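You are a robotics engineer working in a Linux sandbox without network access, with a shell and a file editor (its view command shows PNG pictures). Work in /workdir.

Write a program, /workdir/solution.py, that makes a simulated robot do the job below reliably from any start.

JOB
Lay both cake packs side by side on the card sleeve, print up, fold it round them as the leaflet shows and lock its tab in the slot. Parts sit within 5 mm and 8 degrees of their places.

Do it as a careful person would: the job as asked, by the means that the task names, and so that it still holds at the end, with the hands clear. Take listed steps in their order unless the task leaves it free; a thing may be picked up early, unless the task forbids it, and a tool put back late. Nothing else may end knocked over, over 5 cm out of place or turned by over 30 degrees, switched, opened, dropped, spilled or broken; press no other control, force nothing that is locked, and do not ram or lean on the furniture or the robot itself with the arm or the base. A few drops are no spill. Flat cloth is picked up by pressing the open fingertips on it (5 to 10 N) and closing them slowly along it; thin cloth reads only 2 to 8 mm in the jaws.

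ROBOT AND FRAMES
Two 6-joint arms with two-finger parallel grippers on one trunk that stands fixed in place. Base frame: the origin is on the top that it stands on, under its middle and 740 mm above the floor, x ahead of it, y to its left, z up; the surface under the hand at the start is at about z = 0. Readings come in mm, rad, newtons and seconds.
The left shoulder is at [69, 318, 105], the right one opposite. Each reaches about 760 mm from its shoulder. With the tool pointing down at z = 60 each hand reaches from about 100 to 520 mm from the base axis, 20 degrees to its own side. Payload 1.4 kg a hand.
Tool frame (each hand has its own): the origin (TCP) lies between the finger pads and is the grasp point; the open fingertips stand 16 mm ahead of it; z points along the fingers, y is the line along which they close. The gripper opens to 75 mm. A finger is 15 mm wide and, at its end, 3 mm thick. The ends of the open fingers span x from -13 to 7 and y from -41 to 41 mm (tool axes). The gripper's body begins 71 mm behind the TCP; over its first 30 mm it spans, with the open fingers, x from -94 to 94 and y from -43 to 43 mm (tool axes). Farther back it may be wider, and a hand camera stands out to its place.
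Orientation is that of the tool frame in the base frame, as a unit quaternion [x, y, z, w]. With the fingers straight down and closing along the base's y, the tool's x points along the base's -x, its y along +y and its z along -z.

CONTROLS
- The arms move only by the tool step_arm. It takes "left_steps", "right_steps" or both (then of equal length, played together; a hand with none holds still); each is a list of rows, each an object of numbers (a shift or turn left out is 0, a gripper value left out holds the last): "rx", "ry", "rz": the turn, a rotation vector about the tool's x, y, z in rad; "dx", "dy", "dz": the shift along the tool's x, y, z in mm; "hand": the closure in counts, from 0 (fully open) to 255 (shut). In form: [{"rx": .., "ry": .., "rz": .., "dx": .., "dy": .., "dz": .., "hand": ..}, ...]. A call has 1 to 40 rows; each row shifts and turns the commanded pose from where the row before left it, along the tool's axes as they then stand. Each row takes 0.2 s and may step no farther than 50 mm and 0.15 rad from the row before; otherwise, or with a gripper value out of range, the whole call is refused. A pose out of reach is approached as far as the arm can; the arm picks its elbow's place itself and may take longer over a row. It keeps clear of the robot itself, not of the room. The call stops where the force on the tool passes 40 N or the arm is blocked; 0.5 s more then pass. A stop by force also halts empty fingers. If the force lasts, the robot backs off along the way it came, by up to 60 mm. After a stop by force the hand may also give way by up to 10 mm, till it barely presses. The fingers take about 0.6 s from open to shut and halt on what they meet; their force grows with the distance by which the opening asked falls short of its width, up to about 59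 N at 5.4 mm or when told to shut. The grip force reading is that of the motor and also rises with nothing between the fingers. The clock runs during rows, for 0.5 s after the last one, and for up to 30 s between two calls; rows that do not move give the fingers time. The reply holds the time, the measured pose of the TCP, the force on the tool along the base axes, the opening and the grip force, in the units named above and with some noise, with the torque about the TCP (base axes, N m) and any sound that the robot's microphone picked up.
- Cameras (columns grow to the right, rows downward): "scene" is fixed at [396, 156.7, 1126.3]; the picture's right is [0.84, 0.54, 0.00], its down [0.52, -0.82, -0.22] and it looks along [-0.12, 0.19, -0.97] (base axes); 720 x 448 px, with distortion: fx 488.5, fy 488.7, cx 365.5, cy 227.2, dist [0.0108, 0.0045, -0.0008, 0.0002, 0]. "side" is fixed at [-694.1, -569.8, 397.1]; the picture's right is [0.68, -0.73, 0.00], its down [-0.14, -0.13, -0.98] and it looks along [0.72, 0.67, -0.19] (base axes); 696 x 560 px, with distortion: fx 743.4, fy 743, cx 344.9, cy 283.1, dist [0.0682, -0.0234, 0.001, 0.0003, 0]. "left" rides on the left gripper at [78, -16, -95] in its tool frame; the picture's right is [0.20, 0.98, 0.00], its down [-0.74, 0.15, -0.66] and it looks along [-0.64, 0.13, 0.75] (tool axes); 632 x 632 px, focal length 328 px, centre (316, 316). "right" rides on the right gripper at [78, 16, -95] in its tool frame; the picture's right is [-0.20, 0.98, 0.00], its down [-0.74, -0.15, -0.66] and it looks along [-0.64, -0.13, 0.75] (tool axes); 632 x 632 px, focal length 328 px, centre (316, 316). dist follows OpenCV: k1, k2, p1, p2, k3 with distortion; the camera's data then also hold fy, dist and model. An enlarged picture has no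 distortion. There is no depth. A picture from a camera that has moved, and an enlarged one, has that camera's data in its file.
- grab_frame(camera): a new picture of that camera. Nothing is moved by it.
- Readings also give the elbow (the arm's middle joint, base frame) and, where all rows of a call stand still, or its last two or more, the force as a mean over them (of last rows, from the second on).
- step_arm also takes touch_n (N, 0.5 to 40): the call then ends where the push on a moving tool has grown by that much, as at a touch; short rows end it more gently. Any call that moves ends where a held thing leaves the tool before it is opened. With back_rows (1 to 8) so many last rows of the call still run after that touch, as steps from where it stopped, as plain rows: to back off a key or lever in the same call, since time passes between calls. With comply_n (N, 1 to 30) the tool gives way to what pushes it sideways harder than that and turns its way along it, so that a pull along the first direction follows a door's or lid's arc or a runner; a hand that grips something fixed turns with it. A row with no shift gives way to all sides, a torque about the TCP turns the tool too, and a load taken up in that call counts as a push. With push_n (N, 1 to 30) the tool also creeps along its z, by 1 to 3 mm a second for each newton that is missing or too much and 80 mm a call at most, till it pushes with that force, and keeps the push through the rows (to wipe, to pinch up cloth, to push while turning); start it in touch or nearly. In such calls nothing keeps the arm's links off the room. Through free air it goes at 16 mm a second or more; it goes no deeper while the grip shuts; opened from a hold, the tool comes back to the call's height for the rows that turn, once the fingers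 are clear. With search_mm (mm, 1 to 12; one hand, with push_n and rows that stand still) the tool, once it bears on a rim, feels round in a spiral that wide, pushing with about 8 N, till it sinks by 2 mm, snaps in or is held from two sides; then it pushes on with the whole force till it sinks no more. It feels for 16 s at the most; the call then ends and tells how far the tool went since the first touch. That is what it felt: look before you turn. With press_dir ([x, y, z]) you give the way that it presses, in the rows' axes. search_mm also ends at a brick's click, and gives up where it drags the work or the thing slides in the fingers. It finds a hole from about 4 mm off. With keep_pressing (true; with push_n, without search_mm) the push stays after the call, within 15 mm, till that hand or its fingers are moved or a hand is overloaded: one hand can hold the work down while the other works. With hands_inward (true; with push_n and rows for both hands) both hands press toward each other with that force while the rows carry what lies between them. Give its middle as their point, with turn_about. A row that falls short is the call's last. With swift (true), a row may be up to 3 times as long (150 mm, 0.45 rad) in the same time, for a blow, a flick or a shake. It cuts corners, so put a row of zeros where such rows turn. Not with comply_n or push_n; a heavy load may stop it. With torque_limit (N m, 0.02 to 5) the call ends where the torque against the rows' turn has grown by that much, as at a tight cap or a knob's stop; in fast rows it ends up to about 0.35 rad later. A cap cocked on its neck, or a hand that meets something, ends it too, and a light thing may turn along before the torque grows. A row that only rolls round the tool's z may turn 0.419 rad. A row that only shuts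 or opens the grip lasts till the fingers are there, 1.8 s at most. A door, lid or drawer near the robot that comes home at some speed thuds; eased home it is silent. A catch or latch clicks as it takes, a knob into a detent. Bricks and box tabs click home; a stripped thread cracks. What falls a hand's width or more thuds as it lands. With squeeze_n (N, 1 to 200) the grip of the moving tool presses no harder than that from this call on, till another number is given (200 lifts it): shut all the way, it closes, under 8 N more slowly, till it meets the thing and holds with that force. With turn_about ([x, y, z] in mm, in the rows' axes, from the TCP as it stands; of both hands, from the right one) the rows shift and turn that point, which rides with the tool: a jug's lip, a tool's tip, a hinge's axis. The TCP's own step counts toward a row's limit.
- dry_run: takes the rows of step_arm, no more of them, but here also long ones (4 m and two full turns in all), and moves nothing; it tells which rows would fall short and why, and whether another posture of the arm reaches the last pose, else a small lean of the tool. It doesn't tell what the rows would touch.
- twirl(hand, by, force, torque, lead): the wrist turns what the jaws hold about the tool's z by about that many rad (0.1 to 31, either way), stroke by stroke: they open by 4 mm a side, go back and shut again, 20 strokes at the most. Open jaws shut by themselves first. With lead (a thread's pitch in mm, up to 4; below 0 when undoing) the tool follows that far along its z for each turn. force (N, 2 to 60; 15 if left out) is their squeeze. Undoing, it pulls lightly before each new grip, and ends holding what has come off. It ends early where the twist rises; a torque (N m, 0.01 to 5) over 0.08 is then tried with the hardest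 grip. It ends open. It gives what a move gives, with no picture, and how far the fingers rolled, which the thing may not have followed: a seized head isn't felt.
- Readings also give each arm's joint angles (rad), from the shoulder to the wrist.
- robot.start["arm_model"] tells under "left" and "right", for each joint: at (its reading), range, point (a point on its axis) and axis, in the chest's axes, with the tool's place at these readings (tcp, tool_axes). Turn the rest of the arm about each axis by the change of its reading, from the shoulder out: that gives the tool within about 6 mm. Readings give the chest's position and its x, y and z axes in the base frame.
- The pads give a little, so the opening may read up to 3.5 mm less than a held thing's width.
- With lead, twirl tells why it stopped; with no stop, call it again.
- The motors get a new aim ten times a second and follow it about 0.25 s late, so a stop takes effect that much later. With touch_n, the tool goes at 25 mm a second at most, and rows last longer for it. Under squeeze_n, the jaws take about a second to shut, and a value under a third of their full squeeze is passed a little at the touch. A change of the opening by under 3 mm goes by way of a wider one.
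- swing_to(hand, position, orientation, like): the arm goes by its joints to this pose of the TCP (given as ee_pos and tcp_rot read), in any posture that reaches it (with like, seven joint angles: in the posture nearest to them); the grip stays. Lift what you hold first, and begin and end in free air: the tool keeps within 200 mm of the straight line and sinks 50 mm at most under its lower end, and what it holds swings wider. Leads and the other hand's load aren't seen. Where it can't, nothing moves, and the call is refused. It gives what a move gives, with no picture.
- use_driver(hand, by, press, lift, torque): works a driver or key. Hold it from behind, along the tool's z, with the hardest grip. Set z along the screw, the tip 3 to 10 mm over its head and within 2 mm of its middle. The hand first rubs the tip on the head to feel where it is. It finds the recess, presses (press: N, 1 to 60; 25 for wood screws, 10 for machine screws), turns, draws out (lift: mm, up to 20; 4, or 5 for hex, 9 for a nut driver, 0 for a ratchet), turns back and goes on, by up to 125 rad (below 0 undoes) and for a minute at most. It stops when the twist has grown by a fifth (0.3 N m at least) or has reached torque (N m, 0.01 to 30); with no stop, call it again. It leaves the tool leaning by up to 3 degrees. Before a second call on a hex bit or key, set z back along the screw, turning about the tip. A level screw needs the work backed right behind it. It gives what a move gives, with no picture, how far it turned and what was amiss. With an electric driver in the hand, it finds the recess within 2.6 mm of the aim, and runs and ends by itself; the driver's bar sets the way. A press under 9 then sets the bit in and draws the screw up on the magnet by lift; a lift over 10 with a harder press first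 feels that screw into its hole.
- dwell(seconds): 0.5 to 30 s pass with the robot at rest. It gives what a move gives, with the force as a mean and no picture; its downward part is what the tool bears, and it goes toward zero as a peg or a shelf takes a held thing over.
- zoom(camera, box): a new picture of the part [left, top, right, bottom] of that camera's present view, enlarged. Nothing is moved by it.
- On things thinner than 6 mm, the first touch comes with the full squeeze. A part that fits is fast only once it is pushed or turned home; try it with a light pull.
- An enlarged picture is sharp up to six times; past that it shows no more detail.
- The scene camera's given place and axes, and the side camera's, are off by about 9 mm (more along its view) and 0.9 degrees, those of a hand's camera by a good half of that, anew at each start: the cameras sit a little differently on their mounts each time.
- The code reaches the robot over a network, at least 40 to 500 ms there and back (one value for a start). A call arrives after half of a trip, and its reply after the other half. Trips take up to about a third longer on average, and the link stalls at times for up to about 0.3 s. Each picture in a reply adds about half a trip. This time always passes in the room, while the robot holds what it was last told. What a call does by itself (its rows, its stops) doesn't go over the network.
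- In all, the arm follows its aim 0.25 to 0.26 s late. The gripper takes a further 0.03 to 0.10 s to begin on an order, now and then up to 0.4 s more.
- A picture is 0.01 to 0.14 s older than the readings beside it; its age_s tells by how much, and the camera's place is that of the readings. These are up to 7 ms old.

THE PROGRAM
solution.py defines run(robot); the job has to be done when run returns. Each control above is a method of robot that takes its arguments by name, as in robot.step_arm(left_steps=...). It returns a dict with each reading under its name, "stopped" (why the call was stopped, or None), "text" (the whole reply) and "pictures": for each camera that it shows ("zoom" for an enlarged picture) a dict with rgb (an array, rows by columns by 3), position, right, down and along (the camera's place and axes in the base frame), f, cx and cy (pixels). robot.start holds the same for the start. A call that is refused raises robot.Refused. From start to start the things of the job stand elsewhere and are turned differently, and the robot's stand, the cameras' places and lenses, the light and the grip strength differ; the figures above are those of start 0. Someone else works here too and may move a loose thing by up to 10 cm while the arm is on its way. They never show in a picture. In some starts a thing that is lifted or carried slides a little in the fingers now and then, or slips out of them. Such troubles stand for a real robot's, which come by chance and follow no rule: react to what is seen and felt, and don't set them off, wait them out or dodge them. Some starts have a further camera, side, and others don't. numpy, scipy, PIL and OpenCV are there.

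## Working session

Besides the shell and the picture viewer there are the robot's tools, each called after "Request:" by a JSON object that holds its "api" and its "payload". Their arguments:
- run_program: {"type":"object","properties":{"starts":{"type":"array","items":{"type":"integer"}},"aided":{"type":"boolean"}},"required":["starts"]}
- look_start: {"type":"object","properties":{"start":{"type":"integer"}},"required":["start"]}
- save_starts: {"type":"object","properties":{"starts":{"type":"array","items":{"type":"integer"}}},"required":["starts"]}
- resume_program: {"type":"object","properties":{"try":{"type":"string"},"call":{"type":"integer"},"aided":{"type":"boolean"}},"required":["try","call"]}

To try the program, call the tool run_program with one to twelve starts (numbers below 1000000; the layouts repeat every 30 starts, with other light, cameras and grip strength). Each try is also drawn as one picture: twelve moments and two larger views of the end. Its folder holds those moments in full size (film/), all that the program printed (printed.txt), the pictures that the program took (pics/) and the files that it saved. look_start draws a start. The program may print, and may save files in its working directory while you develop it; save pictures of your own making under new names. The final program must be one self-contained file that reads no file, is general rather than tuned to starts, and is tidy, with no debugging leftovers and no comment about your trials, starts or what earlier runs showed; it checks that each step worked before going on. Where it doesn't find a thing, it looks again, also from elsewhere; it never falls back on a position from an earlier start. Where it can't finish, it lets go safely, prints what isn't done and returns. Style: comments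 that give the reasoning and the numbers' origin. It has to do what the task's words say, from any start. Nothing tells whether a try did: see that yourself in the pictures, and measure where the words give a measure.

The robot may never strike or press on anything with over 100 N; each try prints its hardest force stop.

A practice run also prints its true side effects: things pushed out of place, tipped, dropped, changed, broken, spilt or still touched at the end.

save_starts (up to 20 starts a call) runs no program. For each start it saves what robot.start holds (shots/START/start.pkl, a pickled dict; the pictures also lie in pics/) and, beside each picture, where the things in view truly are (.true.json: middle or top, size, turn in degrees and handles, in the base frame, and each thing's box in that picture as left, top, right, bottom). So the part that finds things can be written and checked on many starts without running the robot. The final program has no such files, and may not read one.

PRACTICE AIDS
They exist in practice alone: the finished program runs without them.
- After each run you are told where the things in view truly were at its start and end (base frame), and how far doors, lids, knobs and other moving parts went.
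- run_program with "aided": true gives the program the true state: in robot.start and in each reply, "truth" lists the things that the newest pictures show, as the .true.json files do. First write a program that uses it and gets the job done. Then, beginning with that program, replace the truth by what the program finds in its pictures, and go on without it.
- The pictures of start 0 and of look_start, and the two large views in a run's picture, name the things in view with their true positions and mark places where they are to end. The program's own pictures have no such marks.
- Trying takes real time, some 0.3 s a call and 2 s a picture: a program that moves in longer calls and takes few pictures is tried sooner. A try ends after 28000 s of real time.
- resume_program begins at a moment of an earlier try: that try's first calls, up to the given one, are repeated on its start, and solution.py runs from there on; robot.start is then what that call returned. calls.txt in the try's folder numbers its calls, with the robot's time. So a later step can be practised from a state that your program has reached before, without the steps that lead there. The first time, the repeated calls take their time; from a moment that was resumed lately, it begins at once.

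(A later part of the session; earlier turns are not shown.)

View /workdir/view/or0.jpg

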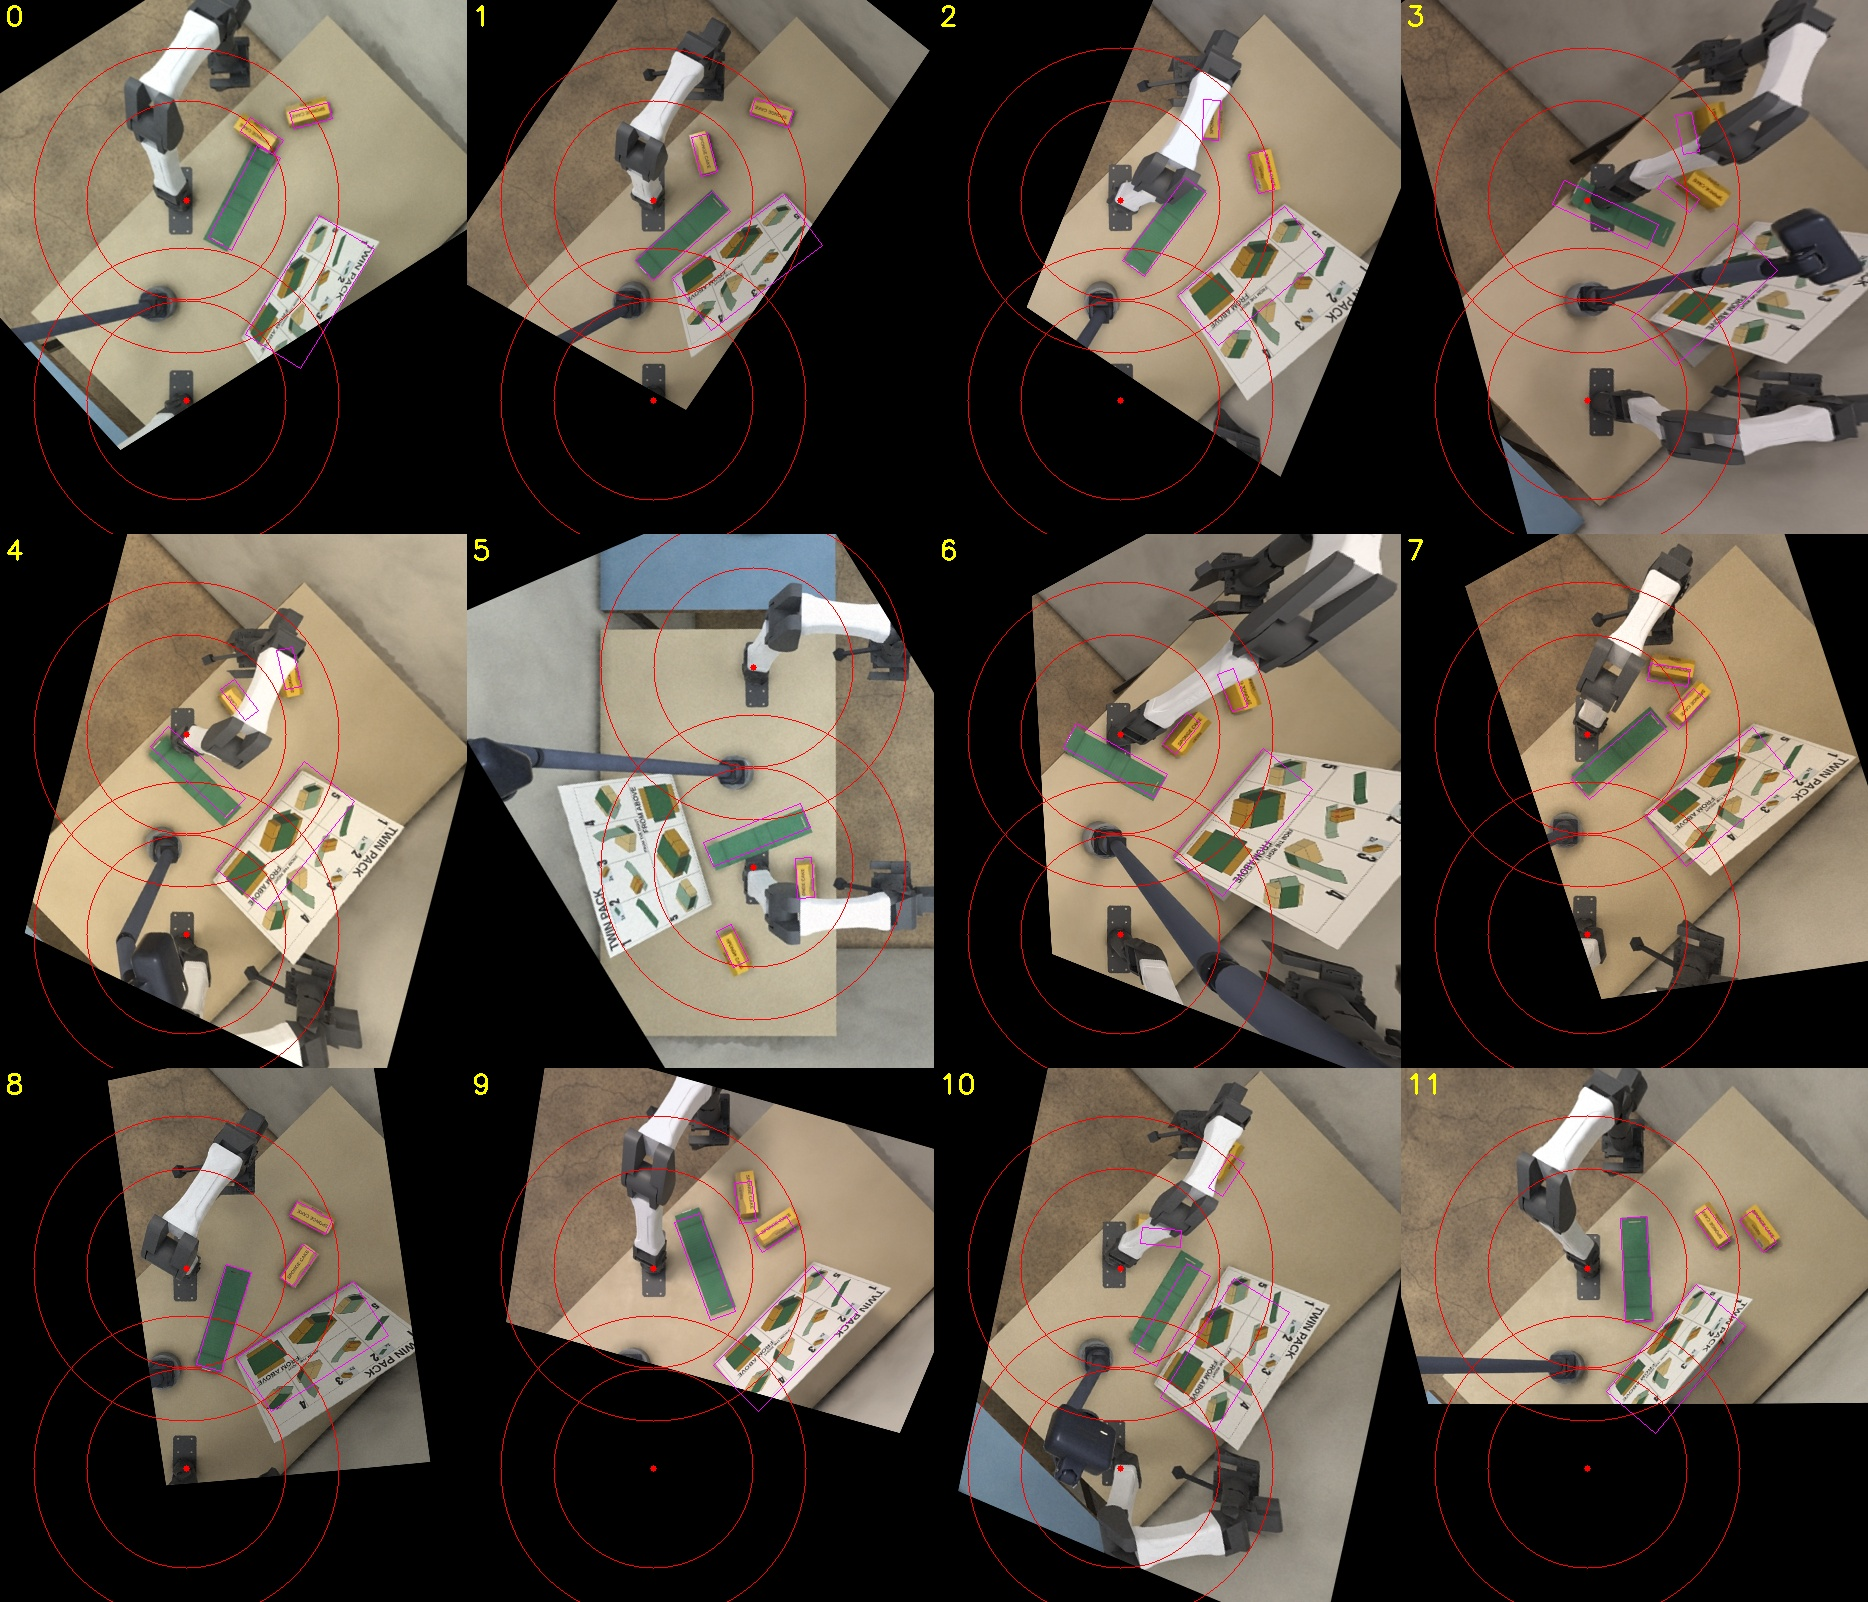

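View /workdir/runs/030_start29/film.png

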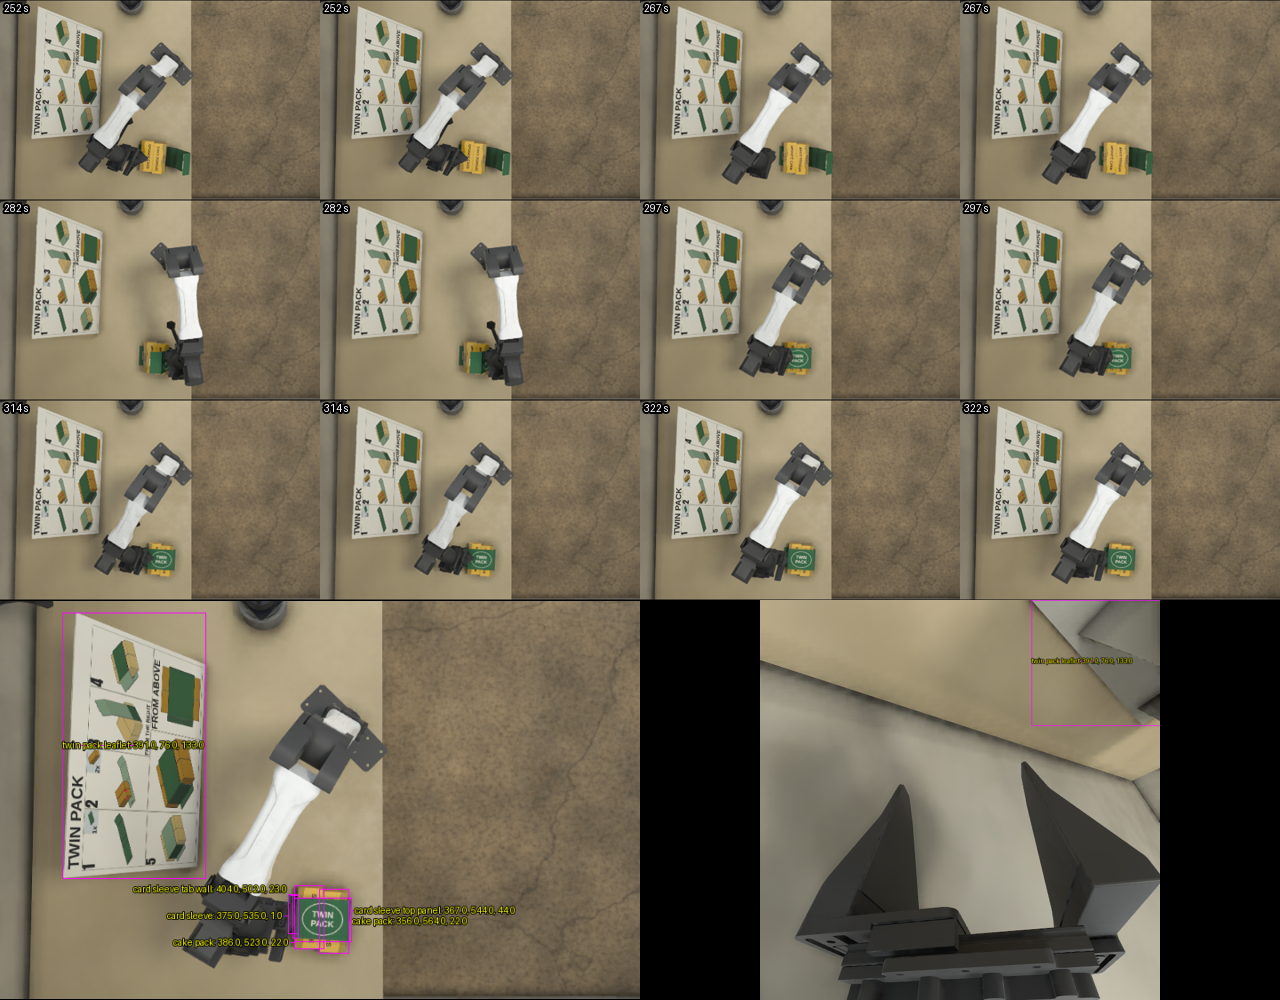

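```bash
cd /workdir; cat dev/cal4.py; cat dev/p1.py; cat dev/ortho.py; cat dev/mont.py; cat shots/0/pics/*scene.true.json | head -80; ls shots/0/pics; cat dev/e2.py
```

```text
exec(open('dev/lib0.py').read());exec(open('dev/vis0.py').read())
import sys
run=sys.argv[1]
D=pickle.load(open(f'dev/poses_{run}.pkl','rb'))
mR=Rot.from_rotvec(np.mean([logR(d['R'].T@camR(d['pic'])) for d in D],0)).as_matrix();mp=np.array([78,-16,-95.])
A=np.vstack([np.hstack([d['R'],np.eye(3)]) for d in D]);b=np.concatenate([d['pic']['position']-d['p'] for d in D]);s=np.linalg.lstsq(A,b,rcond=None)[0];print('mount',s,(A@s-b).std(),logR(mR).round(4).tolist())
Q=np.array([ik(d['p'],camR(d['pic'])@mR.T,1) for d in D])
def axes(q):
    p,R,P=fk(q,1); y=Rz(-q[0])@[0,1,0]; ph=q[1]+q[2]+q[3]-np.pi/2
    return p,R,[np.array([60,300,0.])]+P+[P[3]],[np.array([0,0,-1.]),y,y,y,Rz(-q[0])@Ry(ph)@[0,0,1],-R[:,2]]
def grav(q):
    p,R,P,A=axes(q)
    ms=[(1.47,(P[1]+P[2])/2,1),(0.98,(P[2]+P[3])/2,2),(0.47,(P[3]+P[4])/2,3),(0.4,P[4],4),(0.65,P[4]+R[:,2]*60,5)]
    return np.array([sum(m*9.81e-3*(np.cross(c-P[j],[0,0,-1])@A[j]) for m,c,k in ms if k>=j) for j in range(6)])
G=np.array([grav(q) for q in Q]);S=np.sign(np.diff(Q,axis=0,prepend=Q[:1]))
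L=[np.linalg.cholesky(np.linalg.inv(np.linalg.inv(d['H'])+np.diag([.3**2]*3+[.001**2]*3))).T for d in D]
def pred(x,i,mode):
    dq=x[:6].copy()
    if 'g' in mode: dq+=x[12:18]*(G[i]-G.mean(0))
    if 's' in mode: dq+=x[18:24]*(Q[i]-Q.mean(0))
    if 'k' in mode: dq+=x[30:36]*S[i]
    if 'h' in mode: dq+=x[36:42]*np.tanh(G[i]/0.1)*[0,0,0,1,1,0]
    p,R,_=fk(Q[i]+dq,1)
    if 'b' in mode: p=p+x[24:27]
    if 'B' in mode: p=rv(x[27:30])@(p-[60,300,0])+[60,300,0];R=rv(x[27:30])@R
    return p,R
def err(x,i,mode):
    d=D[i];p,R=pred(x,i,mode);cR=R@rv(x[9:12])@mR;cp=p+R@(mp+x[6:9])
    dr=cR@camR(d['pic']).T
    return np.r_[cp-d['p']-dr@(d['pic']['position']-d['p']),logR(dr)]-d['x']
sig=np.r_[[.1]*6,[6]*3,[.015]*3,[.03]*6,[.05]*6,[30]*3,[.02]*3,[.02]*12]
for mode in sys.argv[2:]:
    s=least_squares(lambda x:np.r_[np.concatenate([L[i]@err(x,i,mode) for i in range(len(D))]),x/sig],np.zeros(42),loss='cauchy',f_scale=2,x_scale=sig);x=s.x
    print('MODE',mode,'cost %.0f'%s.cost,'dq',np.degrees(x[:6]),'mount',x[6:9],np.degrees(x[9:12]),'base',x[24:27],np.degrees(x[27:30]))
    for k,n,a in(('g','grav',np.degrees(x[12:18])),('s','scale',100*x[18:24]),('k','backl',np.degrees(x[30:36])),('h','sign',np.degrees(x[36:42]))):
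        if k in mode: print('    ',n,a)
    print('    ',np.array([np.linalg.norm(L[i]@err(x,i,mode)) for i in range(len(D))]).round(0))
for i in range(len(D)):
    e=err(x,i,mode);print(i,e[:3].round(1),np.degrees(e[3:]).round(1),'true-read',(pred(x,i,mode)[0]-D[i]['p']).round(1),D[i]['p'])
import sys,json,glob;sys.path.insert(0,'dev')
from kin import *
np.set_printoptions(precision=2,suppress=True,linewidth=170)
def chain(t1,t2,t3,d=26):
    p=np.array([60.5,1.]);A=0
    for L,t in ((43.6,t1),(106.9,t2),(d,t3)):
        A+=t;p=p+L*np.array([np.cos(rad(A)),np.sin(rad(A))])
    return p[0],p[1],A
def pose(x,z,al,psi,cam,fy=0,y=0):
    "cam: +1 camera toward +y; psi>0: fingers point toward the side away from the camera"
    t=np.array([np.cos(rad(al)),0,np.sin(rad(al))]);n=np.array([t[2],0,-t[0]])
    zt=-t;xt=np.array([0,cam,0.]);R=np.stack([xt,np.cross(zt,xt),zt],1)@turn(1,-rad(psi))
    return np.array([x,y,z])-R[:,2]*16-n*fy,R
def moves(psi,cam,amax):
    P=[pose(275,3,42,psi,cam,12),pose(234,3,42,psi,cam,12)];W=[24,24]
    for al in np.arange(50,amax+1,15):
        t=(al-20)/3;P.append(pose(*chain(t,t,t+20),psi,cam));W.append(0)
    P+=[pose(-20,90,120,psi,cam),pose(-65,46,100,psi,cam),pose(-47,20,115,psi,cam,-37)];W+=[0,0,75]
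    return np.array([p for p,R in P]),np.array([R for p,R in P]),W
if __name__=='__main__':
  for amax in (125,140,155,170):
    for psi in (-30,-15,0,15,30,45):
        best=[]
        for cam in (1,):
            p,R,W=moves(psi,cam,amax)
            low=min((lambda B:((pp+B[:,:3]@RR.T)[:,2]-B[:,3]).min())(hand_balls(w,1)[[i for i in range(30) if i not in(4,5,6,7,17,18,19,20)]]) for pp,RR,w in zip(p,R,W))
            rr,yy=np.meshgrid(np.arange(120,500,10),np.arange(-180,180,5),indexing='ij')
            Rs=turn(2,rad(yy))[:,:,None];S=np.stack([60+rr,300+0*rr,0*rr],-1)[:,:,None]
            q=joints_for(S+apply(Rs,p),Rs@R,1);m=slack(q).min(-1)
            i=np.unravel_index(m.argmax(),m.shape);ok=m>0.1
            print(amax,psi,'low',round(low,1),'best',round(m.max(),2),'r',rr[i],'yaw',yy[i],'n',ok.sum(),(rr[ok].min(),rr[ok].max(),yy[ok].min(),yy[ok].max()) if ok.any() else '')
import sys,json,glob,pickle;sys.path.insert(0,'dev')
exec(open('dev/lib0.py').read())
ims=[]
for s in map(int,sys.argv[1:]):
    st=pickle.load(open(f'shots/{s}/start.pkl','rb'));c=st['pictures']['scene']
    xs=np.arange(-500,900,3.);ys=np.arange(900,-700,-3.)
    if s%30 in(5,19): ys=np.arange(700,-900,-3.);xs=np.arange(-800,600,3.)
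    X,Y=np.meshgrid(xs,ys);uv=project(c,np.stack([X,Y,0*X],-1).reshape(-1,3)).reshape(*X.shape,2).astype('f')
    im=cv2.remap(c['rgb'][...,::-1].copy(),uv[...,0],uv[...,1],cv2.INTER_LINEAR)
    px=lambda p:(int((p[0]-xs[0])/3),int((ys[0]-p[1])/3))
    for b in((60,300),(60,-300)):
        cv2.circle(im,px(b),100,(0,0,255),1);cv2.circle(im,px(b),153,(0,0,255),1);cv2.circle(im,px(b),3,(0,0,255),-1)
    T=json.load(open(glob.glob(f'shots/{s}/pics/*scene*.true.json')[0]))['things']
    for t in T:
        if 'size' in t:
            R=Rz(np.radians(t['yaw']));a,b=np.array(t['size'][:2])/2
            pts=[(-a,-b),(252 if 'sleeve' in t['name'] else a,-b),(252 if 'sleeve' in t['name'] else a,b),(-a,b)]
            cv2.polylines(im,[np.array([px(R@[x,y,0]+t['centre']) for x,y in pts])],True,(255,0,255),1)
    cv2.putText(im,str(s),(5,25),0,0.9,(0,255,255),2);ims.append(im)
while len(ims)%4: ims.append(0*ims[0])
cv2.imwrite('view/a.jpg',np.vstack([np.hstack(ims[i:i+4]) for i in range(0,len(ims),4)]))
import sys, cv2, numpy as np, os
def mont(files,out,cols=3,w=640,h=None):
    ims=[]
    for f in files:
        im=cv2.imread(f); hh=h or int(w*im.shape[0]/im.shape[1])
        s=w/im.shape[1]; im=cv2.resize(im,None,fx=s,fy=s,interpolation=cv2.INTER_AREA if s<1 else cv2.INTER_CUBIC)
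        cv2.putText(im,os.path.basename(f)[:-4],(5,18),0,0.55,(0,0,255),2)
        ims.append(im)
    rows=[]
    for i in range(0,len(ims),cols):
        r=ims[i:i+cols]; H=max(x.shape[0] for x in r)
        r=[cv2.copyMakeBorder(x,0,H-x.shape[0],0,w-x.shape[1],0) for x in r]
        while len(r)<cols: r.append(np.zeros_like(r[0]))
        rows.append(np.hstack(r))
    cv2.imwrite(out,np.vstack(rows))
if __name__=='__main__':
    mont(sys.argv[4:],sys.argv[1],int(sys.argv[2]),int(sys.argv[3]))
{"time_s": 0.0, "things": [{"name": "card sleeve", "centre": [189.0, 221.0, 1.0], "size": [121.0, 80.0, 2.0], "yaw": 62.0, "tilt": 0, "foot_top_z": [0.0, 2.0], "box": [268, 236, 331, 292]}, {"name": "cake pack", "centre": [286.0, 492.0, 20.0], "size": [120.0, 50.0, 40.0], "yaw": 146.0, "tilt": 0, "foot_top_z": [0.0, 40.0], "box": [378, 159, 419, 217]}, {"name": "cake pack", "centre": [434.0, 553.0, 20.0], "size": [120.0, 50.0, 40.0], "yaw": -165.0, "tilt": 0, "foot_top_z": [0.0, 40.0], "box": [437, 179, 496, 218]}, {"name": "card sleeve tab wall", "centre": [297.0, 425.0, 8.0], "handles": [[303.0, 436.0, 13.0]], "moves": "turns", "axis": [0.88, -0.47, 0.0], "pivot": [288.0, 407.0, 1.0], "now": 20.0, "shut_open": [90.0, 0.0], "box": [371, 196, 402, 235]}, {"name": "card sleeve top panel", "centre": [263.0, 360.0, 1.0], "moves": "turns", "axis": [0.88, -0.47, 0.0], "pivot": [238.0, 313.0, 1.0], "now": -0.0, "shut_open": [90.0, 0.0], "box": [331, 205, 387, 256]}, {"name": "twin pack leaflet", "centre": [430.0, 24.0, 133.0], "size": [420.0, 193.0, 265.0], "yaw": -122.0, "tilt": 0, "foot_top_z": [0.0, 265.0], "box": [229, 316, 463, 455]}, {"name": "card sleeve side wall", "centre": [228.0, 294.0, 1.0], "moves": "turns", "axis": [0.88, -0.47, 0.0], "pivot": [217.0, 274.0, 1.0], "now": -0.0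, "shut_open": [90.0, 0.0], "box": [314, 227, 348, 266]}]}000_left.json
000_left.png
000_left.true.json
000_right.json
000_right.png
000_right.true.json
000_scene.json
000_scene.png
000_scene.true.json
000_side.json
000_side.png
000_side.true.json
def run(robot):
    a=Arm(robot,'left'); log=[]
    def snap(tag,r):
        r0=a.r; pic=list(r['pictures'].values())[0]
        log.append(dict(tag=tag,pic=pic,p=a.p,R=a.R,q=a.q,w=a.w,truth=r.get('truth')))
    a.go(a.cp+[0,0,40])
    az=np.radians(35); B=np.array([60,300,0.]); u=np.array([np.cos(az),np.sin(az),0])
    Rh=Rz(az)@R0T
    swing(a,B+u*480+[0,0,250],Rh)
    for roll,hand in ((0,0),(np.pi/2,0),(-np.pi/2,0),(0,255),(0,128)):
        R=Rh@Rz(roll)
        a.go(B+u*480+[0,0,300]+R@[44,0,0],R,hand=hand); a.send([{}]*3); a.show()
        snap('grip',zoom_on(robot,'scene',box_around(a.p-a.R@[20,0,70],75)))
        snap('grip',zoom_on(robot,'side',box_around(a.p-a.R@[20,0,70],95)))
    a.go(a.cp,hand=0)
    swing(a,[330,380,150],down(0.3))
    rng=np.random.default_rng(0); n=0
    lf=[t for t in robot.start['truth'] if 'leaflet' in t['name']][0]
    Rl=Rz(np.radians(lf['yaw']))
    targets=[np.array(t['centre']) for t in robot.start['truth'] if t['name'] in('card sleeve','cake pack')]
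    while n<30:
        tg=targets[0] if rng.random()<0.7 else targets[rng.integers(1,3)]
        yaw=rng.uniform(-np.pi,np.pi); R=rv(np.r_[rng.normal(0,0.3,2),0])@down(yaw)
        ax=R@[-0.64,0.13,0.75]
        cam=tg-(R@[-0.35,0.1,0.9])*rng.uniform(180,290)+rng.normal(0,25,3)
        p=cam-R@[78,-16,-95]
        if p[2]<85 or margin(p,R,1)<0.08: continue
        q=ik(p,R,1); P=fk(q,1)[2]
        pts=np.array([p,cam,p+R@[-90,0,-90],P[3],P[2]])
        loc=(pts-lf['centre'])@Rl
        if (np.abs(loc[:,1])<150)[np.abs(loc[:,0])<280].any(): continue
        if np.hypot(*(pts[:3,:2]-B[:2]).T).min()<130 or abs(q[0]+0.2)>0.9: continue
        try: swing(a,p,R)
        except robot.Refused as e: print('refused',e); continue
        a.send([{}]); a.show(n)
        snap('cal',robot.grab_frame(camera='left')); n+=1
    pickle.dump(log,open('log.pkl','wb'))
```

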